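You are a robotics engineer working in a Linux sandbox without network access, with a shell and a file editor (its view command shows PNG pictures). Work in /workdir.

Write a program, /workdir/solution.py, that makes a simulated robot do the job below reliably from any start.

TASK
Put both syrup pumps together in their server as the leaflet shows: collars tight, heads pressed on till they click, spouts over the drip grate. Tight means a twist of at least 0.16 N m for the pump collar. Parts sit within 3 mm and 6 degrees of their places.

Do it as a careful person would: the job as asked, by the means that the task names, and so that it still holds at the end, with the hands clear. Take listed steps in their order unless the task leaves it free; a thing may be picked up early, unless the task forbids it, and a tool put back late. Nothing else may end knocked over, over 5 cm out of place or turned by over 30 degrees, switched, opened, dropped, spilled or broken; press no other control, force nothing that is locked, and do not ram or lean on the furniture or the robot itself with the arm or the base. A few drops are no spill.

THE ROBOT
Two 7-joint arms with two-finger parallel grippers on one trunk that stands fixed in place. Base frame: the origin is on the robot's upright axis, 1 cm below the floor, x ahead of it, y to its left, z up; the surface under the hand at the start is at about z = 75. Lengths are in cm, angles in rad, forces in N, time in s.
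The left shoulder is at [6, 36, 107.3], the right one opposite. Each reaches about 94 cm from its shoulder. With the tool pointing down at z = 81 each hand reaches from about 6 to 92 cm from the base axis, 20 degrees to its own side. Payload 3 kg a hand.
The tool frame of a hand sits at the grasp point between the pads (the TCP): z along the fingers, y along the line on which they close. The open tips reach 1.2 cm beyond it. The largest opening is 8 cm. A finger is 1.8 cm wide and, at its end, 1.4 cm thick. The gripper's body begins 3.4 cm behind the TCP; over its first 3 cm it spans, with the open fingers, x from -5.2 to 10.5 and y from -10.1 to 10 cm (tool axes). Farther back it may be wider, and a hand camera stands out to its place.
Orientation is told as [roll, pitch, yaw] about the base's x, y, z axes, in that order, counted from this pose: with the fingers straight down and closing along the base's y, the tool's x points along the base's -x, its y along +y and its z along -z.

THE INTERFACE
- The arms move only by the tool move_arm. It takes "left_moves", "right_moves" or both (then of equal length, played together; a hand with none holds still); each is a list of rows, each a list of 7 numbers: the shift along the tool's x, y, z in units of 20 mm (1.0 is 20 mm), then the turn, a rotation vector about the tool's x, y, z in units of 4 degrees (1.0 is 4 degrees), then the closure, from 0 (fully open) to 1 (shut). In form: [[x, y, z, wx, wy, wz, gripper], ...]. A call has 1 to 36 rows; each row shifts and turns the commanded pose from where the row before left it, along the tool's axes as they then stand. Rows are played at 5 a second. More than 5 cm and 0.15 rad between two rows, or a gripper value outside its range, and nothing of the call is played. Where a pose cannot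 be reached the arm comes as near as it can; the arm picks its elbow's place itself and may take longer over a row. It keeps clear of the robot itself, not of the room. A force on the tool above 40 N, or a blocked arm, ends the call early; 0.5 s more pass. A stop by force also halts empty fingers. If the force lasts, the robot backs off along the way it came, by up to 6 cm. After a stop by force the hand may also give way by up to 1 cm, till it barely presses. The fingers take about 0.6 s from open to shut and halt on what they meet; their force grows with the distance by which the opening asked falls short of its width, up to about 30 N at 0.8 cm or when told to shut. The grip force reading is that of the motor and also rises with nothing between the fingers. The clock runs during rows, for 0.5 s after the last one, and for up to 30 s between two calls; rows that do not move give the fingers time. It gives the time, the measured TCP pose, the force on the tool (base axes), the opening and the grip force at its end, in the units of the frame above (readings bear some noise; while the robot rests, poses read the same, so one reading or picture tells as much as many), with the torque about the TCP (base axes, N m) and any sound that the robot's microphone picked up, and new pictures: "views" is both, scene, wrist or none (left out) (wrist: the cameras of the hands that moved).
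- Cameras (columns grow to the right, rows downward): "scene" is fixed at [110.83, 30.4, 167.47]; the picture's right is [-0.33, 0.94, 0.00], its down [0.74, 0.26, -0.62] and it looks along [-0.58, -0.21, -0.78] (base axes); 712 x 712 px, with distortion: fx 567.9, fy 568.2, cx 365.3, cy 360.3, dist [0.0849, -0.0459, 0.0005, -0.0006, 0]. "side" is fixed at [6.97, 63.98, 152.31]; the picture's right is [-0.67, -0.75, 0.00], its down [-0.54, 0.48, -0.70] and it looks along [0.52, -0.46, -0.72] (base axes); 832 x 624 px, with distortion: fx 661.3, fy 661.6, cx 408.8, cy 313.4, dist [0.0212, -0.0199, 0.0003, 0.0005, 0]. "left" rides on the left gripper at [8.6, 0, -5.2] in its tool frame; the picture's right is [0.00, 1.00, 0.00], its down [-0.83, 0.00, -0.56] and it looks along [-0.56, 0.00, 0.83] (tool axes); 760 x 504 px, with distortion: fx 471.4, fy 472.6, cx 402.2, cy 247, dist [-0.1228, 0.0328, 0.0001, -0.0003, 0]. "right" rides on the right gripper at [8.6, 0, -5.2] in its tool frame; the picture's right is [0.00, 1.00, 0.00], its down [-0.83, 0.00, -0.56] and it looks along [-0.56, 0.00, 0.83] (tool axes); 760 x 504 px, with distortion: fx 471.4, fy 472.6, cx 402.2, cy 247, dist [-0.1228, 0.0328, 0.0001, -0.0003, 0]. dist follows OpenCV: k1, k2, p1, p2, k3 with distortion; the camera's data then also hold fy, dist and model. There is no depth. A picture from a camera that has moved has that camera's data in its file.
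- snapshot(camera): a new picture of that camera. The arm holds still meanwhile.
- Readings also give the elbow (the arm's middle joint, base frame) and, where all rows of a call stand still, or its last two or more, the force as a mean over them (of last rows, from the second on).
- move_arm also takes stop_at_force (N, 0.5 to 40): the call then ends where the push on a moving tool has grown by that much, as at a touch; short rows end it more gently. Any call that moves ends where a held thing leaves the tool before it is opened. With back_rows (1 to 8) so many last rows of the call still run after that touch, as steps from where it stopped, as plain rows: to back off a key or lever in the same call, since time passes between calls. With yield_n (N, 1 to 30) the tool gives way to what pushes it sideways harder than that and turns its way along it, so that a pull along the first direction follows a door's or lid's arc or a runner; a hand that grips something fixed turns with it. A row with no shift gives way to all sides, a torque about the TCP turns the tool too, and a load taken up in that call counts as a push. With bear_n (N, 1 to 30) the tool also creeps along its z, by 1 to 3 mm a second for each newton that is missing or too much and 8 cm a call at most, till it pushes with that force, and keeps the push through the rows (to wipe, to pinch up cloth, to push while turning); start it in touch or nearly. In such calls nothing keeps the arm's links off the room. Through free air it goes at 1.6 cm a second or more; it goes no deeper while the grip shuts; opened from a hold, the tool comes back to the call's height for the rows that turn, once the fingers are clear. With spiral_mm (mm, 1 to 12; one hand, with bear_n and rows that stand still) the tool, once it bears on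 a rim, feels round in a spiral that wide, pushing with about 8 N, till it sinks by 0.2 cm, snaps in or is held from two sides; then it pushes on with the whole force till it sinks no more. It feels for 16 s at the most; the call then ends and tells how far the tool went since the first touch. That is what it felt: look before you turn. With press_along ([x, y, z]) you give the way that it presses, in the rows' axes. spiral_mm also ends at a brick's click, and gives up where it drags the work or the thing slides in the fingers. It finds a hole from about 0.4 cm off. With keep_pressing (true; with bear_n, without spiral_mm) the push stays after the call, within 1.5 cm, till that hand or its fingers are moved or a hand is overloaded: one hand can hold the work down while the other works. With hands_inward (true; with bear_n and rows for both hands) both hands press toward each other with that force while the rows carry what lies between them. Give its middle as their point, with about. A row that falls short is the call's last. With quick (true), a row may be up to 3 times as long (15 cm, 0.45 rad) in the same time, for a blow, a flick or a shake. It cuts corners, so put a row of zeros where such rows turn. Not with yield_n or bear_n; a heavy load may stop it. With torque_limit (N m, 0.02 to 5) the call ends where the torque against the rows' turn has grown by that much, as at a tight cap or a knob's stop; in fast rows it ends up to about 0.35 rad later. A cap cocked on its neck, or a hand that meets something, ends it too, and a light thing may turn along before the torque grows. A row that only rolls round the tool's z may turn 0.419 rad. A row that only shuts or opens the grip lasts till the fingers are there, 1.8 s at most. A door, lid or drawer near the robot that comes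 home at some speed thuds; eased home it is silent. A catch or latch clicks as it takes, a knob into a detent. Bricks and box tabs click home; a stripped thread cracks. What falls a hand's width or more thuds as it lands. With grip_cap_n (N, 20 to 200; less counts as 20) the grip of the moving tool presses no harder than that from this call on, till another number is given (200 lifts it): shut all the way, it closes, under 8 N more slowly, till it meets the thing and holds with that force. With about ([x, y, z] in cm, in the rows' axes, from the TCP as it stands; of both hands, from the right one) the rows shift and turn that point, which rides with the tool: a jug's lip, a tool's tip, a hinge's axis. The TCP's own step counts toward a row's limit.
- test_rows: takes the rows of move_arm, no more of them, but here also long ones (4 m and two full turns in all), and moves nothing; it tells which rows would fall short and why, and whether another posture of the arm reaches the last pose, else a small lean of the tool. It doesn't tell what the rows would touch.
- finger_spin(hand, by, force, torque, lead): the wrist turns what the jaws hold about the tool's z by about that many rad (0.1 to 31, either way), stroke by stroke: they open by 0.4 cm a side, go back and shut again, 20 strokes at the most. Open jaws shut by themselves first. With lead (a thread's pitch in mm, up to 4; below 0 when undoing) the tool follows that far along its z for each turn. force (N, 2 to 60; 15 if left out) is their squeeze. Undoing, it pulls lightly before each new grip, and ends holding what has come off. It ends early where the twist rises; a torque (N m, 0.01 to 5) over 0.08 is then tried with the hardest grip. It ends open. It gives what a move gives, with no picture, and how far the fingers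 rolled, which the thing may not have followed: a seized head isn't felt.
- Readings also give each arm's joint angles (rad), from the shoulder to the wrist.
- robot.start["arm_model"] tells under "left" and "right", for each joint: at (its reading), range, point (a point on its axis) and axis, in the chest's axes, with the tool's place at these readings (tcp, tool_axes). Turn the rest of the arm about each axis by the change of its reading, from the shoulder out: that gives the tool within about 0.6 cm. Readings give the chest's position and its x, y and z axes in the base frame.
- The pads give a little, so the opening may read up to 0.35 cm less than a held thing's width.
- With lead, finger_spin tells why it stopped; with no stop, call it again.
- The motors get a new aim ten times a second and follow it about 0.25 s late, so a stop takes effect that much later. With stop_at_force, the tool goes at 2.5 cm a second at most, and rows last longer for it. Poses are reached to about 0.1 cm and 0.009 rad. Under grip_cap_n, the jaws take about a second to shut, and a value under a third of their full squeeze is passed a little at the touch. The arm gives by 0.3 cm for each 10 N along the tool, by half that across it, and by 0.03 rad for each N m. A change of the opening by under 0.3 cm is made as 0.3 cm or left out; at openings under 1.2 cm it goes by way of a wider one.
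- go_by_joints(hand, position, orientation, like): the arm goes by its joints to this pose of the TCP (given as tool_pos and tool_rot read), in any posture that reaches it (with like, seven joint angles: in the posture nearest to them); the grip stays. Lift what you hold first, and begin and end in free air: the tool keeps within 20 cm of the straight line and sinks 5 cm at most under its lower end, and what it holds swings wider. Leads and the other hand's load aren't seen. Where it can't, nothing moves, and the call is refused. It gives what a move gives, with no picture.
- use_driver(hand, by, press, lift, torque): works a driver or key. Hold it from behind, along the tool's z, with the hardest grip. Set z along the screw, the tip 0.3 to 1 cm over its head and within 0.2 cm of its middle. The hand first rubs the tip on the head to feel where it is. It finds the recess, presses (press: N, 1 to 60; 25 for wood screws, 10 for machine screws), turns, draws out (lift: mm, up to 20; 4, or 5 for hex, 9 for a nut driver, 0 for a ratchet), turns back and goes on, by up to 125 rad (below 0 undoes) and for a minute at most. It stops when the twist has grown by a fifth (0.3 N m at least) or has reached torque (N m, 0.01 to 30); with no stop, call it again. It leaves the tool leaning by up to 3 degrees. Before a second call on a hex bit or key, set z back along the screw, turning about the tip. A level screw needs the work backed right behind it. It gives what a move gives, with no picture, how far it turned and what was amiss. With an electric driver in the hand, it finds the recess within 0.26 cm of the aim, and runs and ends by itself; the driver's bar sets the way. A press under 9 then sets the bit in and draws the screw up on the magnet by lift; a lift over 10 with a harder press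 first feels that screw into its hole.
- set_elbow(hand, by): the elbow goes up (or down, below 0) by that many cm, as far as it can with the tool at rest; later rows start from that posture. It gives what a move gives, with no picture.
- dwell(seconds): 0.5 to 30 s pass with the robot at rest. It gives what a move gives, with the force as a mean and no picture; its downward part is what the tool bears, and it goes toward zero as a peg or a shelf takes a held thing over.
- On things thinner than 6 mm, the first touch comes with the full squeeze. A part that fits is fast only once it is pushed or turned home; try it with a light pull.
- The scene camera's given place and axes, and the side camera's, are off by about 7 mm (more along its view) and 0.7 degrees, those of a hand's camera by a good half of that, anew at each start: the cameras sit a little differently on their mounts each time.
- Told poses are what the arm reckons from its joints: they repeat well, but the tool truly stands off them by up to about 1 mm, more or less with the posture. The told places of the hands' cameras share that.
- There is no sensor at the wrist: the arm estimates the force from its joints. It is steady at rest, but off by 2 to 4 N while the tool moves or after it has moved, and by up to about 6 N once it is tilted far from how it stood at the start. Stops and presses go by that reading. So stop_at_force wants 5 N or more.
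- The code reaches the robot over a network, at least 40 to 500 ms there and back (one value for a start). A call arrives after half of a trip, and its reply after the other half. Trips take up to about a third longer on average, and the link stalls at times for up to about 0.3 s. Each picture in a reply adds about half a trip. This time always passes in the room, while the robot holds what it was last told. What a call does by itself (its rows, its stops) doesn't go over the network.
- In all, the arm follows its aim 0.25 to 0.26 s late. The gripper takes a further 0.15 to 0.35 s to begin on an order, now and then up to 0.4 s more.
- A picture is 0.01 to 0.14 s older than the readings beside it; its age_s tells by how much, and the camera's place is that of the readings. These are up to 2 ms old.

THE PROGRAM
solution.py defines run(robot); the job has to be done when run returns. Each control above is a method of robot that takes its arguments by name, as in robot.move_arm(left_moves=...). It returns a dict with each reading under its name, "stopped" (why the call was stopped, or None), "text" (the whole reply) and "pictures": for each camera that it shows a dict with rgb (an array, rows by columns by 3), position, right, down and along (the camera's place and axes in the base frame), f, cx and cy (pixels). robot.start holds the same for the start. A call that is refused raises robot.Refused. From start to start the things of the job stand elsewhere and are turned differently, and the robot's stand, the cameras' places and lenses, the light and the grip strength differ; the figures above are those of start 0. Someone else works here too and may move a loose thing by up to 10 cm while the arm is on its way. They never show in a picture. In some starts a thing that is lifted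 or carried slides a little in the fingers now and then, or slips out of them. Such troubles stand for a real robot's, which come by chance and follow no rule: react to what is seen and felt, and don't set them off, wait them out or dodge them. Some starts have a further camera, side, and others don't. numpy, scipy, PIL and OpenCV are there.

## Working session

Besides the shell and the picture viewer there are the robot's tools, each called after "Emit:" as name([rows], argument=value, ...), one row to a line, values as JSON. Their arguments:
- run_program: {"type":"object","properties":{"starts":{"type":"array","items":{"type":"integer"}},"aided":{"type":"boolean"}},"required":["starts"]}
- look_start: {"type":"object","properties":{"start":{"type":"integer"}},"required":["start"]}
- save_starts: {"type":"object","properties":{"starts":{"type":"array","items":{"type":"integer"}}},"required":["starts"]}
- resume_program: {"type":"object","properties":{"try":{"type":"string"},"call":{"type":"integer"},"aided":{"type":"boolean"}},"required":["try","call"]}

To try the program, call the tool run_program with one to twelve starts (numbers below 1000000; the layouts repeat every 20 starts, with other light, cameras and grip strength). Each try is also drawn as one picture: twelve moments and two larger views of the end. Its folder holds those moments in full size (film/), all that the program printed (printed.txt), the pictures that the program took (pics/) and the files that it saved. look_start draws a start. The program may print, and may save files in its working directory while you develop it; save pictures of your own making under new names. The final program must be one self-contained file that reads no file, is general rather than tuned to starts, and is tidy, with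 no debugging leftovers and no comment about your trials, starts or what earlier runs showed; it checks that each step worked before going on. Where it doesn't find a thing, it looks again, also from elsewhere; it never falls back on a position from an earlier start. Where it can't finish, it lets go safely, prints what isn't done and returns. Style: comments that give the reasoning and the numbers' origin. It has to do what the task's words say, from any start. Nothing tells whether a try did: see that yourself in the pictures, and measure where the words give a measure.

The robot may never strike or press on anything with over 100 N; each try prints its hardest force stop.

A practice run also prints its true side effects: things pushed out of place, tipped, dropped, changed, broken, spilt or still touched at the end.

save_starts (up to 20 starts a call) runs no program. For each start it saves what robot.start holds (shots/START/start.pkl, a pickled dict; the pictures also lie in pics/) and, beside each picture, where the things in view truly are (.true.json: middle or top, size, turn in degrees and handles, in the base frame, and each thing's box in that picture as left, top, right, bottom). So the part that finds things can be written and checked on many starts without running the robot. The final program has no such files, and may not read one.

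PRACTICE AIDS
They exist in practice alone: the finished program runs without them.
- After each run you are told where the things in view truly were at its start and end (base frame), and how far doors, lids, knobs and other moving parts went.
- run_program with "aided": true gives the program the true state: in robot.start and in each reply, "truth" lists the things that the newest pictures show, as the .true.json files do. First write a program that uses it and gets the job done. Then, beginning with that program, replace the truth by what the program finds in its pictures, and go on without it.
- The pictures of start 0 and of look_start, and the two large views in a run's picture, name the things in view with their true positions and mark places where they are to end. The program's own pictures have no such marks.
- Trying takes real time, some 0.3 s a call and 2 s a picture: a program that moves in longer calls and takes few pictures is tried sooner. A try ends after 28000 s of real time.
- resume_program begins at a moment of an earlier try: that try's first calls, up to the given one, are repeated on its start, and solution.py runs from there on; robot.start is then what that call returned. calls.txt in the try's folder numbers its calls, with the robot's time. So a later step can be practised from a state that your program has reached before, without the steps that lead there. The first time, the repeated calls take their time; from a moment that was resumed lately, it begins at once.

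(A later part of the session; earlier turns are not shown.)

```bash
cd /workdir && wc -l src/*.py && cat src/a_head.py src/b_models.py
```

```text
   107 src/a_head.py
   267 src/b_models.py
   488 src/c_vision.py
    50 src/d_space.py
   271 src/e_arm.py
   156 src/f_bench.py
   431 src/g_handling.py
   364 src/h_job.py
  2134 total
"""Puts both syrup pumps together in their server, in the order of the leaflet:
grate, barrels, balls, springs, plungers, collars, heads.

Every thing is a small model of boxes, cylinders and balls. The same models are
fitted to the hand cameras' pictures and drawn into a height map, against which
every grip and path is planned. Lengths are in cm, angles in rad, forces in N.
"""
import itertools
from dataclasses import dataclass
from functools import cache, cached_property, partial

import cv2
import numpy as np
from scipy import ndimage
from scipy.spatial.transform import Rotation


class Failed(Exception):
    """A step did not work; the text says what was seen or felt."""


class Stuck(Failed):
    """The arm did not get where it was sent."""


# --------------------------------------------------------------------- poses

X, Y, Z = np.eye(3)
# The tool's axes at zero roll, pitch and yaw.
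FINGERS_DOWN = np.diag([-1.0, 1.0, -1.0, 1.0])


def shift(x=0.0, y=0.0, z=0.0):
    pose = np.eye(4)
    pose[:3, 3] = x, y, z
    return pose


def turn(vector):
    pose = np.eye(4)
    pose[:3, :3] = Rotation.from_rotvec(vector).as_matrix()
    return pose


def inverse(pose):
    return np.linalg.inv(pose)


def apply(pose, points):
    """Points moved by one pose, or by each of a stack of poses."""
    return points @ np.swapaxes(pose[..., :3, :3], -1, -2) + pose[..., None, :3, 3]


def rotation_vector(pose):
    return Rotation.from_matrix(pose[..., :3, :3]).as_rotvec()


def angle_between(first, second):
    return norm(rotation_vector(inverse(first) @ second))


def heading(pose):
    return np.arctan2(pose[1, 0], pose[0, 0])


def norm(vectors):
    return np.linalg.norm(vectors, axis=-1)


def unit(vectors):
    return vectors / (norm(vectors)[..., None] + 1e-12)


def wrap(angle, period=2 * np.pi):
    return (angle + period / 2) % period - period / 2


def tool_pose(position, yaw, lean=0.0):
    """A positive lean brings the wrist out along the yaw and the camera up."""
    return shift(*position) @ turn(Z * yaw) @ turn(Y * lean) @ FINGERS_DOWN


def raised(pose, height):
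    return shift(z=height) @ pose


def straight(start, end, step, angle_step=0.13):
    """Evenly spaced poses after start, up to end."""
    move = end[:3, 3] - start[:3, 3]
    spin = rotation_vector(inverse(start) @ end)
    count = int(np.ceil(max(norm(move) / step, norm(spin) / angle_step, 1)))
    return [shift(*move * f) @ start @ turn(spin * f) for f in np.arange(1, count + 1) / count]


def spaced(low, high, step):
    return np.linspace(low, high, int(np.ceil((high - low) / step - 1e-9)) + 1)


def lattice(*axes):
    return np.stack(np.meshgrid(*axes, indexing="ij"), -1)


def circle(count):
    angles = np.arange(count) * 2 * np.pi / count
    return np.c_[np.cos(angles), np.sin(angles), np.zeros(count)]


# -------------------------------------------------------------------- models

(TABLE, WHITE, BLACK, STEEL, MIRROR, HOLE, HOLLOW, SHADE, RED, LABEL, BLUE, PEG, COIL, SHINE, PAPER,
 FOOD, ANYTHING, ROBOT) = range(18)


class Solid:
    """A convex body about the origin of its frame; faces across z have the material `cap`."""

    def __init__(self, frame, half, cap, side=None):
        self.frame, self.half = frame, np.array(half, float)
        self.cap, self.side = cap, cap if side is None else side
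        self.corners = lattice(*[(-h, h) for h in self.half]).reshape(-1, 3)

    def moved(self, pose):
        return type(self)(pose @ self.frame, self.half, self.cap, self.side)

    def slab(self, axis, origin, rays):
        slope = np.where(abs(rays[:, axis]) < 1e-9, 1e-9, rays[:, axis])
        middle, half = -origin[..., axis] / slope, self.half[axis] / abs(slope)
        return middle - half, middle + half

    def round_span(self, origin, rays):
        a, b = (rays ** 2).sum(-1) + 1e-12, (rays * origin).sum(-1)
        square = b * b - a * ((origin ** 2).sum(-1) - self.half[0] ** 2)
        root = np.where(square > 0, np.sqrt(abs(square)), -np.inf)
        return (-b - root) / a, (-b + root) / a

    def hit(self, origin, rays):
        """How far along each ray the body begins (inf for a miss), and its material there."""
        side_in, side_out = self.side_span(origin, rays)
        cap_in, cap_out = self.slab(2, origin, rays)
        enter = np.maximum(side_in, cap_in)
        met = (enter < np.minimum(side_out, cap_out)) & (enter > 0)
        return np.where(met, enter, np.inf), np.where(cap_in > side_in, self.cap, self.side)


class Box(Solid):
    def side_span(self, origin, rays):
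        (x_in, x_out), (y_in, y_out) = self.slab(0, origin, rays), self.slab(1, origin, rays)
        return np.maximum(x_in, y_in), np.minimum(x_out, y_out)

    def edges(self, eye, step):
        """Points on the lines that can show as edges, and their directions."""
        points, directions = [], []
        for axis in range(3):
            count = int(2 * self.half[axis] / step)
            axes = [(-h, h) if h > 0.02 else (h,) for h in self.half]
            axes[axis] = (np.arange(count) - (count - 1) / 2) * step
            points.append(lattice(*axes).reshape(-1, 3))
            directions.append(np.tile(np.eye(3)[axis], (len(points[-1]), 1)))
        return np.vstack(points), np.vstack(directions)

    def skin(self, step):
        points = lattice(*[spaced(-h, h, step) for h in self.half]).reshape(-1, 3)
        return points[(abs(points) > self.half - 1e-6).any(1)]


class Cylinder(Solid):
    def side_span(self, origin, rays):
        return self.round_span(origin[..., :2], rays[:, :2])

    def rim(self, step):
        return circle(max(12, int(2 * np.pi * self.half[0] / step)))

    def edges(self, eye, step):
        radius, _, half = self.half
        rim = self.rim(step)
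        ends = (-half, half) if half > 0.02 else (half,)
        points = [rim * radius + Z * end for end in ends]
        directions = [np.cross(Z, rim) for _ in ends]
        if norm(eye[:2]) > radius:
            count = int(2 * half / step)
            line = np.outer((np.arange(count) - (count - 1) / 2) * step, Z)
            for sign in (-1, 1):
                angle = np.arctan2(eye[1], eye[0]) + sign * np.arccos(radius / norm(eye[:2]))
                points.append(line + radius * np.array([np.cos(angle), np.sin(angle), 0]))
                directions.append(np.tile(Z, (count, 1)))
        return np.vstack(points), np.vstack(directions)

    def skin(self, step):
        radius, _, half = self.half
        rim = self.rim(step) * radius
        return np.vstack([rim + Z * z for z in spaced(-half, half, step)]
                         + [rim[::2] / 2 + Z * z for z in (-half, half)])


class Ball(Solid):
    def side_span(self, origin, rays):
        return self.round_span(origin, rays)

    def edges(self, eye, step):
        across = unit(np.cross(eye, X + 0.1 * Y))
        rim = circle(16) @ [across, np.cross(unit(eye), across), unit(eye)]
        return rim * self.half[0], np.cross(unit(eye), rim)

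    def skin(self, step):
        return unit(Box.skin(self, step)) * self.half[0]


def box(x, y, z, cap, side=None, frame=np.eye(4)):
    spans = np.array([x, y, z], float)
    return Box(frame @ shift(*spans.mean(1)), np.ptp(spans, axis=1) / 2, cap, side)


def cylinder(radius, low, high, cap, side=None, frame=np.eye(4)):
    return Cylinder(frame @ shift(z=(low + high) / 2), (radius, radius, (high - low) / 2),
                    cap, side)


# All sizes are measured on the parts themselves. Each frame has its origin under the part
# as it stands upright. The server's front, and so the spouts, face its -y. Holes are drawn
# as thin dark patches. Steel that faces up mirrors the bright ceiling (STEEL), upright steel
# mirrors the table (MIRROR).
TABLE_DEPTH, WORK_WIDTH = 70, 115
WELLS = ((-5.6, 3.7), (5.6, 3.7))
SERVER_TOP = 11.2
RECESS_Y, RECESS_FLOOR, TRAY_RIM = -5.9, 0.9, 1.6
PEG_TOP = 2.0
SHAPES = {
    "server": [box((-11.8, 11.8), (-2.3, 9.7), (0, SERVER_TOP), STEEL, MIRROR),
               box((-11.8, 11.8), (-9.7, -2.3), (0, TRAY_RIM), BLACK),
               box((-11.0, 11.0), (-2.32, -2.3), (2.7, 10.3), LABEL)]
    + [box((x - 3.8, x + 3.8), (y - 3.8, y + 3.8), (SERVER_TOP, SERVER_TOP + 0.01), HOLE)
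       for x, y in WELLS],
    "grate": [box((-10, 10), (-2.8, 2.8), (0, 1.8), STEEL, MIRROR)],
    "barrel": [cylinder(2.7, 0, 0.4, WHITE), cylinder(1.7, 0.4, 11.6, WHITE),
               box((-3.65, 3.65), (-3.65, 3.65), (8.7, 9.45), BLACK),
               box((-4.4, 4.4), (-4.4, 4.4), (9.45, 9.8), BLACK),
               cylinder(1.25, 11.6, 11.61, SHADE)],
    # Of the 1.6 cm ball only the part that mirrors the ceiling stands out. By the law of
    # reflection that looks like a ball of 0.7 times its size, 0.37 radii above its middle.
    "ball": [Ball(shift(z=1.09), (0.56, 0.56, 0.56), SHINE)],
    "spring": [cylinder(1.12, 0, 4.5, COIL)],
    "plunger": [cylinder(0.95, 0, 0.3, WHITE), cylinder(1.2, 0.3, 2.8, WHITE),
                cylinder(0.7, 2.8, 8.65, MIRROR), cylinder(0.6, 8.65, 8.8, STEEL)],
    "collar": [cylinder(2.3, 0, 2.2, STEEL, MIRROR), cylinder(0.75, 2.2, 2.21, HOLE),
               cylinder(1.8, -0.01, 0, HOLLOW)],
    "head": [cylinder(1.7, 0, 2.8, RED),
             cylinder(0.46, 1.5, 9.6, RED, frame=shift(z=1.8) @ turn(X * np.pi / 2)),
             cylinder(0.45, 0, 1.8, RED, frame=shift(y=-9.55))],
    "board": [box((-8, 8), (-10, 10), (0, 0.8), BLUE)]
    + [cylinder(radius, 0.8, top, BLUE, PEG, shift(x, y)) for x in (-4, 4)
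       for y, radius, top in ((6.8, 1.65, PEG_TOP), (-0.2, 0.75, PEG_TOP), (-6.8, 0.9, 1.1))],
    "leaflet": [box((-21, 21), (0, 30.5), (-0.03, 0), PAPER,
                    frame=shift(y=-9.6, z=0.1) @ turn(X * np.pi / 3)),
                box((-21, 21), (-9.5, 9.65), (0, 0.03), PAPER)],
    "waffle": [box((-4.1, 4.1), (-2.75, 2.75), (0, 2.2), FOOD),
               box((0.2, 3.7), (-2.3, 2.3), (2.2, 2.21), PAPER)],
    "cup": [cylinder(2.7, 0, 3.4, FOOD)],
    # From the table's near left corner: whatever shows past the edges of the work place, and a
    # block as high as a leaflet round what stands at the back of the next one.
    "floor": [box(x, y, (-0.01, 0), ANYTHING) for x, y in (
        ((-150, 0), (-250, 0)), ((TABLE_DEPTH, 250), (-250, 0)), ((-150, 250), (0, 150)),
        ((0, TABLE_DEPTH), (-250, -WORK_WIDTH)))],
    "neighbour": [box((40, TABLE_DEPTH), (-WORK_WIDTH - 40, -WORK_WIDTH), (0, 27), ANYTHING)],
}
SURROUNDINGS = ("floor", "neighbour")
# How many there are of each, in the order of the search: large and plain things first.
COUNTS = {"board": 1, "server": 1, "leaflet": 1, "grate": 1, "barrel": 2, "head": 2, "cup": 1,
          "waffle": 1, "collar": 2, "plunger": 2, "spring": 2, "ball": 2}
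SHARP_EDGED = ("board", "server", "grate", "barrel", "collar")
FAINT = ("spring", "ball")  # bright wire and a mirror show little of their outlines
SOFT = ("waffle", "cup")  # known by their colour alone

# The hand in the tool's frame, measured on pictures of one hand taken by the other: body,
# the block on its back, camera, camera strut, wrist.
PALM = 3.45
FINGER_TIP = 1.2
HAND = [box((-2.0, 2.0), (-10.2, 10.2), (-6.0, -PALM), ROBOT),
        box((-2.7, 2.7), (-10.4, 10.4), (-15.0, -6.0), ROBOT),
        box((-5.2, -2.0), (-1.6, 1.6), (-8.2, -4.5), ROBOT),
        box((-1.35, 1.35), (-1.35, 1.35), (-2.6, 0), ROBOT,
            frame=shift(8.65, 0, -5.3) @ turn(Y * -0.596)),
        box((2.7, 8.5), (-0.5, 0.5), (-9.8, -7.2), ROBOT),
        cylinder(4.6, -29.0, -11.0, WHITE)]
# The camera's frame (picture right, picture down, view) in the tool's frame, as told.
CAMERA = shift(8.68, 0, -5.2) @ turn(Y * -0.597) @ turn(Z * np.pi / 2)


def fingers(gap, margin=0.0):
    """The finger's end and its knuckle on either side of this opening."""
    frames = [turn(Z * angle) @ shift(y=gap / 2) for angle in (0, np.pi)]
    return [Box(solid.frame, solid.half + margin, ROBOT) for frame in frames for solid in (
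        box((-0.9, 0.9), (0, 1.45), (-0.8, FINGER_TIP), ROBOT, frame=frame),
        box((-1.05, 1.05), (0.9, 2.7), (-PALM, -0.8), ROBOT, frame=frame))]


@dataclass(eq=False)
class Thing:
    kind: str
    pose: np.ndarray
    solids: list = None
    fitted: tuple = None  # once a part sits in the server: its place there

    def __post_init__(self):
        self.solids = self.solids or SHAPES[self.kind]

    @property
    def position(self):
        return self.pose[:3, 3]

    @property
    def lies(self):
        return abs(self.pose[2, 2]) < 0.7

    @cached_property
    def bounds(self):
        corners = np.vstack([apply(s.frame, s.corners) for s in self.solids])
        return np.array([corners.min(0), corners.max(0)])

    @property
    def middle(self):
        return apply(self.pose, self.bounds).mean(0)

    @cached_property
    def radius(self):
        return norm(np.ptp(self.bounds, axis=0)) / 2


def skin(solids, step):
    return np.vstack([apply(solid.frame, solid.skin(step)) for solid in solids])


def cast(things, origin, rays):
    """For each unit ray: distance, material and index of the first thing that it meets."""
    depth = np.full(len(rays), np.inf)
    material, owner = np.full(len(rays), TABLE), np.full(len(rays), -1)
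    origin = np.broadcast_to(origin, rays.shape)
    for index, thing in enumerate(things):
        offset = thing.middle - origin
        miss = np.einsum("ij,ij->i", offset, offset) - np.einsum("ij,ij->i", offset, rays) ** 2
        close = np.flatnonzero(miss < thing.radius ** 2)
        if len(close) == 0:
            continue
        starts, ways = origin[close], rays[close]
        for solid in thing.solids:
            frame = thing.pose @ solid.frame
            axes = frame[:3, :3]
            distance, face = solid.hit((starts - frame[:3, 3]) @ axes, ways @ axes)
            if solid.cap == STEEL and thing.lies:  # then it is the side that faces up
                face = np.where(face == STEEL, solid.side, STEEL)
            nearer = distance < depth[close]
            won = close[nearer]
            depth[won], material[won], owner[won] = distance[nearer], face[nearer], index
    return depth, material, owner


def lying(kind, tilt):
    """The part tipped about its x axis and set down on the ground, its middle over the origin."""
    tipped = Thing(kind, turn(X * tilt))
    lowest = apply(tipped.pose, skin(tipped.solids, 0.2))[:, 2].min()
    return shift(*-tipped.middle[:2], -lowest) @ tipped.pose


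# The ways a thing can rest, each with the turn about the vertical after which it looks the
# same (0 for a round thing). The tilts follow from the widths of the two ends.
UPRIGHT = np.eye(4)
RESTS = {kind: [(UPRIGHT, 2 * np.pi)] for kind in SHAPES} | {
    "grate": [(UPRIGHT, np.pi)],
    "barrel": [(UPRIGHT, np.pi / 2), (lying("barrel", 1.39), 2 * np.pi)],
    "ball": [(UPRIGHT, 0)],
    "spring": [(UPRIGHT, 0), (lying("spring", np.pi / 2), np.pi)],
    "plunger": [(UPRIGHT, 0), (lying("plunger", 1.655), 2 * np.pi)],
    "collar": [(UPRIGHT, 0), (lying("collar", np.pi / 2), 2 * np.pi), (lying("collar", np.pi), 0)],
    "cup": [(UPRIGHT, 0)],
}
```

```bash
cd /workdir && cat src/c_vision.py
```

```text
# ------------------------------------------------------------------ pictures

# A pixel is described by four logarithmic figures, each less that of the table in the same
# camera, so that exposure and colour cast drop out: light, warmth (red over blue), redness
# (red over green, beyond what goes with the warmth) and fine detail. Anything grey is 0.24
# cooler than the brown table. The ranges hold nine tenths of each material's pixels.
ANY = (-9, 9)
GREY, PLAIN = (-0.31, -0.16), (-0.04, 0.04)
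LOOKS = {
    TABLE: ((-0.8, 0.2), (-0.05, 0.14), PLAIN, ANY),
    WHITE: ((0.0, 9), (-0.3, -0.09), PLAIN, ANY),
    BLACK: ((-9, -0.05), GREY, PLAIN, ANY),
    STEEL: ((0.1, 9), GREY, PLAIN, ANY),
    MIRROR: ((-0.8, 0.7), (-0.5, 0.12), PLAIN, ANY),
    HOLE: ((-9, 0.0), (-0.35, -0.1), PLAIN, ANY),
    HOLLOW: (ANY, (-0.35, -0.1), PLAIN, ANY),
    SHADE: ((-9, 0.15), (-0.3, -0.1), PLAIN, ANY),
    RED: (ANY, (0.25, 9), (0.2, 9), ANY),
    LABEL: (ANY, (0.0, 9), (0.1, 9), ANY),
    BLUE: (ANY, (-0.8, -0.53), (-0.08, 0.04), ANY),
    PEG: ((-9, 0.1), (-0.9, -0.53), (-0.08, 0.04), (0.03, 9)),
    COIL: (ANY, (-0.42, -0.12), PLAIN, (0.06, 9)),
    SHINE: ((0.1, 9), (-0.48, -0.12), PLAIN, (0.04, 9)),
    PAPER: ((0.15, 9), (-0.25, -0.12), PLAIN, ANY),
    FOOD: (ANY, ANY, (-9, -0.12), ANY),
    ANYTHING: (ANY, ANY, ANY, ANY),
    ROBOT: (ANY, ANY, ANY, ANY),
}
LOOK_LOW, LOOK_HIGH = np.array([LOOKS[key] for key in sorted(LOOKS)], np.float32).transpose(2, 0, 1)
LOOK_SPREAD = np.array([0.17, 0.045, 0.05, 0.02], np.float32)


def looks_like(colours, material):
    """From 1 inside the material's ranges to 0 far outside them."""
    excess = np.maximum(LOOK_LOW[material] - colours, colours - LOOK_HIGH[material])
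    excess = np.maximum(excess, 0) / LOOK_SPREAD
    return np.exp(-0.5 * np.einsum("...i,...i", excess, excess))


def sample(image, pixels):
    return cv2.remap(image, pixels.astype(np.float32), None, cv2.INTER_LINEAR,
                     borderMode=cv2.BORDER_REPLICATE)


class Camera:
    """A hand's camera: its lens, how it truly sits on its mount, and how it sees the table."""

    def __init__(self, picture, tool):
        self.focal = np.array([picture["f"], picture.get("fy", picture["f"])])
        self.centre = np.array([picture["cx"], picture["cy"]])
        self.distortion = np.array(picture.get("dist", np.zeros(5)), float)
        self.size = np.array(picture["rgb"].shape[1::-1])
        self.mount = inverse(tool) @ told_pose(picture)
        self.error = np.eye(4)
        self.table_colour = np.zeros(4, np.float32)

    def bend(self, x, y):
        k1, k2, p1, p2, k3 = self.distortion
        square = x * x + y * y
        gain = 1 + square * (k1 + square * (k2 + square * k3))
        return np.stack([x * gain + 2 * p1 * x * y + p2 * (square + 2 * x * x),
                         y * gain + 2 * p2 * x * y + p1 * (square + 2 * y * y)], -1)

    def pixels(self, points):
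        depth = np.maximum(points[..., 2], 0.5)
        return self.bend(points[..., 0] / depth, points[..., 1] / depth) * self.focal + self.centre

    def rays(self, pixels):
        bent = flat = (pixels - self.centre) / self.focal
        for _ in range(6):
            flat = flat + bent - self.bend(*flat.T)
        return unit(np.c_[flat, np.ones(len(flat))])

    @cached_property
    def grid(self):
        """Every second pixel, as a picture, and their rays."""
        pixels = lattice(*[np.arange(0, n, Search.STRIDE) for n in self.size]).swapaxes(0, 1)
        return pixels, self.rays(pixels.reshape(-1, 2))


def told_pose(picture):
    axes = np.transpose([picture["right"], picture["down"], picture["along"]])
    return shift(*picture["position"]) @ turn(rotation_vector(axes))


class View:
    """One picture with the pose of the camera, and of the fingers and their load in it."""

    SCALE = np.float32(4096)  # the figures are kept in 16 bits

    def __init__(self, picture, camera, gap, load=None):
        self.rgb, self.camera, self.told = picture["rgb"], camera, told_pose(picture)
        self.tool = self.told @ inverse(camera.mount)
        self.in_hand = [Thing("fingers", self.tool, fingers(gap, 0.2))]
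        if load:
            self.in_hand.append(Thing(load.kind, self.tool @ load.pose))
        self.figures = {}

    @property
    def pose(self):
        return self.told @ self.camera.error

    @property
    def eye(self):
        return self.pose[:3, 3]

    def pixels(self, points):
        return self.camera.pixels(apply(inverse(self.pose), points))

    def rays(self, pixels):
        return self.camera.rays(pixels) @ self.pose[:3, :3].T

    def shows(self, pixels, border=2):
        return ((pixels > border) & (pixels < self.camera.size - 1 - border)).all(-1)

    def may_show(self, thing):
        x, y, z = apply(inverse(self.pose), thing.middle)[0]
        # The picture spans about 45 degrees to either side and 32 degrees up and down.
        return max(abs(x) - z, abs(y) - 0.62 * z) < 1.2 * thing.radius

    def render(self, things):
        """Distance, material and index of the thing that each pixel of the grid should show."""
        pixels, rays = self.camera.grid
        return (found.reshape(pixels.shape[:2])
                for found in cast(things, self.eye, rays @ self.pose[:3, :3].T))

    def colours(self, pixels, blur=1):
        """The four figures of LOOKS at these pixels."""
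        if blur not in self.figures:
            def smooth(image, sigma):
                return cv2.GaussianBlur(image, None, sigma * blur)

            rgb = self.rgb.astype(np.float32) + 8  # keeps the grain of black pixels small
            red, green, blue = cv2.split(np.log(smooth(rgb, 1.2)))
            light = np.log(smooth(rgb.mean(-1), 0.7))
            detail = smooth(abs(light - smooth(light, 2.0)), 2.0)
            figures = cv2.merge([light, red - blue, red - green - 0.55 * (red - blue), detail])
            self.figures[blur] = (figures * self.SCALE).astype(np.int16)
        return sample(self.figures[blur], pixels) / self.SCALE - self.camera.table_colour


class Outline:
    """The edges that a thing should show in one view, and the steps in the picture near them."""

    def __init__(self, thing, view, world, reach):
        self.thing, self.view = thing, view
        pixel_size = norm(thing.middle - view.eye) / view.camera.focal[0]
        step = max(4 * pixel_size, thing.radius / 30)
        # A spring's coils and a ball's highlights only merge into an outline at 1 mm a pixel.
        self.blur = max(1, round(0.1 / pixel_size)) if thing.kind in FAINT else 1
        points, ahead = [], []
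        for solid in thing.solids:
            frame = thing.pose @ solid.frame
            local, directions = solid.edges(apply(inverse(frame), view.eye)[0], step)
            points.append(apply(frame, local))
            ahead.append(apply(frame, local + 0.01 * directions))
        points, ahead = np.vstack(points), np.vstack(ahead)
        shown = view.shows(view.pixels(points), 6)
        points, pixels = points[shown], view.pixels(points[shown])
        normals = unit(view.pixels(ahead[shown]) - pixels)[:, ::-1] * (1, -1)
        rays = np.vstack([unit(points - view.eye), view.rays(pixels - 0.4 * normals),
                          view.rays(pixels + 0.4 * normals)])
        depth, material, _ = (found.reshape(3, -1)
                              for found in cast([*world, *view.in_hand], view.eye, rays))
        real = ((depth[0] > norm(points - view.eye) - 0.1) & (material[1] != material[2])
                & (material != ROBOT).all(0))
        self.points, self.pixels, self.normals = points[real], pixels[real], normals[real]
        self.sides = material[1:, real]
        if real.any():
            # Pixels across the edge for each cm that its point moves along x, y and z.
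            moved = view.pixels(self.points[:, None] + 0.01 * np.eye(3)) - self.pixels[:, None]
            self.rates = np.einsum("nij,nj->ni", moved, self.normals) / 0.01 / self.blur
            self.scale = norm(self.rates)
            self.find_steps(int(reach * self.scale.max()) + 6)

    def find_steps(self, length):
        """Weighs each step across the edge by its height and by the colours on its two sides."""
        offsets = np.arange(-length, length + 1)
        across = self.blur * offsets[:, None] * self.normals[:, None]
        colours = self.view.colours(self.pixels[:, None] + across, self.blur)
        light = np.exp(colours[..., 0])
        # In units of what the table's own mottling gives from one pixel to the next.
        slope = np.hypot(np.gradient(light, axis=1) / light.mean(1, keepdims=True) / 0.008,
                         norm(np.gradient(colours[..., 1:3], axis=1)) / 0.006)
        before, peak, after = slope[:, 2:-4], slope[:, 3:-3], slope[:, 4:-2]
        fits = (looks_like(colours[:, :-6], self.sides[0][:, None])
                * looks_like(colours[:, 6:], self.sides[1][:, None]))
        self.weights = (((peak > before) & (peak >= after)) * peak ** 2 / (peak ** 2 + 16)
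                        * (0.1 + 0.9 * fits))
        self.offsets = offsets[3:-3] + np.clip(
            (after - before) / (2 * abs(2 * peak - before - after) + 1e-6), -0.5, 0.5)

    def match(self, moved, window):
        """Where each edge point is drawn to, how firmly, and the width of its window in pixels."""
        width = np.maximum(window * self.scale, 1.0)
        pull = self.weights * np.exp(-0.5 * ((self.offsets - moved[:, None]) / width[:, None]) ** 2)
        share = pull ** 2 + 1e-12
        return (share * self.offsets).sum(1) / share.sum(1), pull.max(1), width

    def rates_about(self, centre, axes):
        """The edges' movement for shifts along, and turns about, these axes through the centre."""
        return np.c_[self.rates @ axes, np.cross(self.points - centre, self.rates) @ axes]


# How far a pose may be off before the fit, as shifts along and turns about x, y and z.
ON_THE_TABLE = (0.5, 0.5, 0, 0, 0, 0.1)
SIDEWAYS = (0.1, 0.1, 0, 0, 0, 0)
UP_AND_DOWN = (0, 0, 0.5, 0, 0, 0)
ON_THE_MOUNT = (0.4, 0.4, 0.4, 0.007, 0.007, 0.007)


class Scene:
    """What is known of the table and of the things on it."""

    def __init__(self):
        self.table = 74.2  # a first guess from the robot's description; calibrate() measures it
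        self.doubt = 0.4  # how far the cameras may be off, until then
        self.corner = None  # the frame at the table's near left corner
        self.things = []

    def all(self, *kinds):
        return [thing for thing in self.things if thing.kind in kinds]

    @property
    def server(self):
        return self.all("server")[0]

    def with_contents(self, thing):
        return [thing] + [part for part in self.things if part.fitted and thing.kind == "server"]

    def displace(self, thing, way):
        for part in self.with_contents(thing):
            part.pose = shift(*way) @ part.pose

    def without(self, *things):
        return [thing for thing in self.things if thing not in things]

    def ground(self, points):
        """The height of table or drying board under the points."""
        height = np.full(points.shape[:-1], self.table)
        for board in self.all("board"):
            plate = board.solids[0].half
            local = (points[..., :2] - board.position[:2]) @ board.pose[:2, :2]
            height = height + 2 * plate[2] * (abs(local) < plate[:2]).all(-1)
        return height

    def inside_border(self, points):
        """How far the points lie inside the table's edge."""
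        ahead, left = np.moveaxis((points[..., :2] - self.corner[:2, 3]) @ self.corner[:2, :2], -1, 0)
        return np.minimum(np.minimum(ahead, TABLE_DEPTH - ahead), -left)

    def find_table(self, views):
        """Takes the table's colour from the middle of the work area, and its edge from that."""
        # Farther out than this the leaflet hides much of the table.
        cells = lattice(np.arange(5.0, 72), np.arange(-60.0, 85), [self.table])[:, :, 0]
        middle = (abs(cells[..., :2] - (55, 0)) < (18, 50)).all(-1)
        pixels = {view: view.pixels(cells) for view in views}
        for camera in {view.camera for view in views}:
            camera.table_colour += np.median(np.vstack(
                [view.colours(pixels[view])[view.shows(pixels[view]) & middle]
                 for view in views if view.camera is camera]), 0)
        seen = sum(view.shows(pixels[view]) for view in views)
        brown = sum(view.shows(pixels[view]) * looks_like(view.colours(pixels[view]), TABLE)
                    for view in views)
        # Far to the right the floor is lit so warmly that it can pass for the table.
        evidence = ((brown - 0.55 * seen) / (seen + 0.5) * (cells[..., 1] > -30)).ravel()
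        cells, best = cells.reshape(-1, 3), -np.inf
        steps = np.arange(-120.0, 120)
        for yaw in np.arange(-0.4, 0.4, 0.01):
            ahead, left = (cells[:, :2] @ turn(Z * yaw)[:2, :2]).T
            inside = np.histogram2d(-ahead, left, steps, weights=evidence)[0].cumsum(0).cumsum(1)
            if inside.max() > best:
                best, (i, j) = inside.max(), np.unravel_index(inside.argmax(), inside.shape)
                self.corner = turn(Z * yaw) @ shift(-steps[i + 1], steps[j + 1])
        self.things = [Thing(kind, raised(self.corner, self.table)) for kind in SURROUNDINGS]

    def calibrate(self, views):
        """Fits the cameras' mounts and the table's height to the large things in the views."""
        self.find_table(views)
        self.find_missing(views, ("board", "server", "leaflet", "grate", "barrel"))
        self.doubt = 0.04
        for reach in (1.5, 0.5):
            self.fit(self.all(*SHARP_EDGED), views, reach, calibrate=True)
        self.things = self.all(*SURROUNDINGS)
        self.find_missing(views)
        self.fit(self.all(*SHARP_EDGED), views, 0.4, calibrate=True)

    def missing(self):
        return [kind for kind, count in COUNTS.items() if len(self.all(kind)) < count]

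    def find_missing(self, views, kinds=None):
        search = Search(self, views)
        for kind in kinds or self.missing():
            search.find(kind, COUNTS[kind] - len(self.all(kind)))

    def find_again(self, thing, views, *area):
        """Searches the views for a thing that has left its place; True if it is found."""
        group, back = self.with_contents(thing), inverse(thing.pose)
        solids = [solid.moved(back @ part.pose) for part in group for solid in part.solids]
        self.things = self.without(*group)
        found = Search(self, views, *area).find(thing.kind, 1, solids)
        self.things = self.without(*found) + group
        for whole, part in itertools.product(found, group):
            part.pose = whole.pose @ back @ part.pose
        return bool(found)

    def refine(self, thing, views, freedom=ON_THE_TABLE):
        """Fits a thing on the table, which takes its contents along; returns the support."""
        back = inverse(thing.pose)
        support = self.fit([thing], views, 0.8, freedom)
        for part in self.with_contents(thing)[1:]:
            part.pose = thing.pose @ back @ part.pose
        return support

    def support(self, things, views):
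        return self.fit(things, views, 0.3, np.zeros(6))

    def vanished(self, view):
        """The things in whose place the view shows the bare table or board."""
        things = [thing for thing in [*self.things, *view.in_hand] if view.may_show(thing)]
        depth, material, owner = view.render(things)
        colours = view.colours(view.camera.grid[0])
        bare = (np.maximum(looks_like(colours, TABLE), looks_like(colours, BLUE))
                > looks_like(colours, material) + 0.5)
        area = (Search.STRIDE * depth / view.camera.focal[0]) ** 2
        gone = []
        for index, thing in enumerate(things):
            own = (owner == index) & (material != MIRROR)
            # Most of a small thing; of a large one, a strip of 20 square cm.
            if (thing in self.things and not thing.fitted
                    and thing.kind not in ("leaflet", *SURROUNDINGS, *SOFT)
                    and area[own & bare].sum() > min(0.6 * area[own].sum() + 0.25, 20)):
                gone.append(thing)
        return gone

    def fit(self, things, views, reach, freedom=ON_THE_TABLE, axes=np.eye(3), calibrate=False):
        """Moves the things, from up to `reach` off, until their edges lie on the pictures' edges.

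        With calibrate, the cameras' mounts and the table's height are fitted along with them.
        Returns the share of the expected edges that the pictures bear out.
        """
        world = self.without(*things) + things
        cameras = list({view.camera: None for view in views}) if calibrate else []
        block = {owner: slice(6 * k, 6 * k + 6) for k, owner in enumerate(things + cameras)}
        count = 6 * len(block) + 1
        for span in (reach, reach / 3):
            outlines = [Outline(thing, view, world, span) for thing in things for view in views
                        if view.may_show(thing)]
            rates = {line: np.zeros((len(line.points), count))
                     for line in outlines if len(line.points)}
            if not rates:
                return 0.0
            for line, rate in rates.items():
                view = line.view
                rate[:, block[line.thing]] = line.rates_about(line.thing.middle, axes) * freedom
                if calibrate:
                    rate[:, block[view.camera]] = (-line.rates_about(view.eye, view.pose[:3, :3])
                                                   * ON_THE_MOUNT)
                    rate[:, -1] = line.rates[:, 2]
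            change = np.zeros(count)
            for window in np.geomspace(span * 0.7, max(span / 8, self.doubt), 7):
                normal, drive = np.eye(count), np.zeros(count)
                for line, rate in rates.items():
                    target, firmness, width = line.match(rate @ change, window)
                    weighted = rate.T * firmness / width ** 2
                    normal += weighted @ rate
                    drive += weighted @ target
                change = np.linalg.solve(normal, drive)
            for thing in things:
                move, spin = (change[block[thing]] * freedom).reshape(2, 3) @ axes.T
                about = shift(*thing.middle)
                thing.pose = shift(*move) @ about @ turn(spin) @ inverse(about) @ thing.pose
            for camera in cameras:
                move, spin = (change[block[camera]] * ON_THE_MOUNT).reshape(2, 3)
                camera.error = camera.error @ shift(*move) @ turn(spin)
            self.table += change[-1]
            for thing in world:
                thing.pose = raised(thing.pose, change[-1])
        support = np.concatenate([line.match(rate @ change, self.doubt + 0.04)[1]
                                  for line, rate in rates.items()])
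        return support.sum() / (len(support) + 3)


class Search:
    """Looks for things in what the known things leave unexplained in a set of views."""

    STRIDE = 2

    def __init__(self, scene, views, centre=(64, -5), half=(46, 75)):
        self.scene, self.views, self.centre, self.half = scene, views, centre, half
        self.colours, self.depth, self.material = {}, {}, {}
        for view in views:
            pixels = view.camera.grid[0]
            self.colours[view] = view.colours(pixels)
            self.depth[view] = np.full(pixels.shape[:2], 999, np.float32)
            self.material[view] = np.full(pixels.shape[:2], TABLE, np.int8)
            self.explain([*scene.things, *view.in_hand], view)

    def explain(self, things, view):
        depth, material, _ = view.render([thing for thing in things if view.may_show(thing)])
        nearer = depth < self.depth[view]
        self.depth[view][nearer], self.material[view][nearer] = depth[nearer], material[nearer]

    def gain(self, view, material):
        """For each pixel: how much better the material fits than what is known there, how much
        that counts, and the known depth. Only the table and the board are plain enough to
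        count in full."""
        colours, known = self.colours[view], self.material[view]
        known = np.select([known == TABLE, np.isin(known, (BLUE, PEG))], [TABLE, BLUE], ANYTHING)
        weight = np.where(known == ANYTHING, 0.3, 1).astype(np.float32)
        return cv2.merge([(looks_like(colours, material) - looks_like(colours, known)) * weight,
                          weight, self.depth[view]])

    @staticmethod
    def template(thing):
        """Surface points, with their materials, as often as they show from above."""
        random = np.random.default_rng(0)
        aims = apply(thing.pose, random.uniform(*thing.bounds, (1500, 3)))
        rays = unit(np.c_[random.uniform(-0.6, 0.6, (1500, 2)), -np.ones(1500)])
        depth, material, _ = cast([thing], aims - 60 * rays, rays)
        hits = np.flatnonzero(np.isfinite(depth))[:160]
        return aims[hits] + (depth[hits, None] - 60) * rays[hits], material[hits]

    def evidence(self, points, gains):
        """How much better a material, with these gains, explains the views at these points."""
        total, seen = 0.0, 0.7
        for view in self.views:
            pixels = view.pixels(points)
            gain, weight, depth = cv2.split(sample(gains[view], pixels / self.STRIDE))
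            visible = view.shows(pixels) & (depth > norm(points - view.eye))
            total, seen = total + gain * visible, seen + weight * visible
        return total / seen

    def candidates(self, model, period, count):
        """The best places and turns for a thing that rests as the model does."""
        step = max(0.4, model.radius / 13)
        points, materials = self.template(model)
        margin = int(norm(points[:, :2]).max() / step) + 1
        counts = (np.array(self.half) / step).astype(int)
        cells = self.centre + step * lattice(*[np.arange(-n, n + 1) for n in counts + margin])
        ground, layers = self.scene.ground(cells), {}
        keys = list(zip(np.rint(points[:, 2] / (2.5 * step) - 0.01) * 2.5 * step, materials))
        for material in set(materials):
            gains = {view: self.gain(view, material) for view in self.views}
            layers |= {key: self.evidence(np.dstack([cells, ground + key[0]]), gains)
                       for key in set(keys) if key[1] == material}
        poses = [turn(Z * yaw) for yaw in np.arange(0, period + 1e-6, 1.5 / margin)]
        scores = np.zeros((len(poses), *2 * counts + 1), np.float32)
        for score, pose in zip(scores, poses):
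            corners = np.rint(apply(pose, points)[:, :2] / step).astype(int) + margin
            for (i, j), key in zip(corners, keys):
                score += layers[key][i:i + score.shape[0], j:j + score.shape[1]] / len(keys)
        # A thing stands out from its surroundings; a spot on something larger does not.
        around = (1, 4 * margin + 1, 4 * margin + 1)
        scores -= 1.5 * ndimage.uniform_filter(scores.clip(0), around, mode="constant")
        best_nearby = ndimage.maximum_filter(scores, 7, mode=("wrap", "nearest", "nearest"))
        peaks = np.argwhere((scores == best_nearby) & (scores > 0.03))
        for k, i, j in sorted(peaks, key=lambda peak: -scores[tuple(peak)])[:count]:
            cell = i + margin, j + margin
            pose = shift(*cells[cell], ground[cell]) @ poses[k] @ model.pose
            yield scores[k, i, j], Thing(model.kind, pose, model.solids)

    def find(self, kind, count=1, solids=None):
        """Adds up to `count` things of this kind to the scene, and returns them."""
        rated, found = [], []
        for rest, period in RESTS[kind]:
            for score, thing in self.candidates(Thing(kind, rest, solids), period, count + 4):
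                reach = 0.5 + thing.radius / 12 + 2 * self.scene.doubt
                rated.append((score, self.scene.fit([thing], self.views, reach), thing))
        for score, support, thing in sorted(rated, key=lambda entry: -entry[0] * entry[1]):
            apart = all(norm(thing.middle - other.middle) > 1.5
                        and norm(thing.position - other.position) > 1.5 for other in found)
            if len(found) < count and apart and is_convincing(kind, score, support):
                found.append(thing)
        self.scene.things += found
        for view in self.views:
            self.explain(found, view)
        return found


def is_convincing(kind, score, support):
    """True things score from 0.2 and show 0.3 to 0.8 of their edges; chance patterns reach either
    figure, but seldom both."""
    return score > 0.2 if kind in SOFT else support > 0.27 and score * support > 0.08
```

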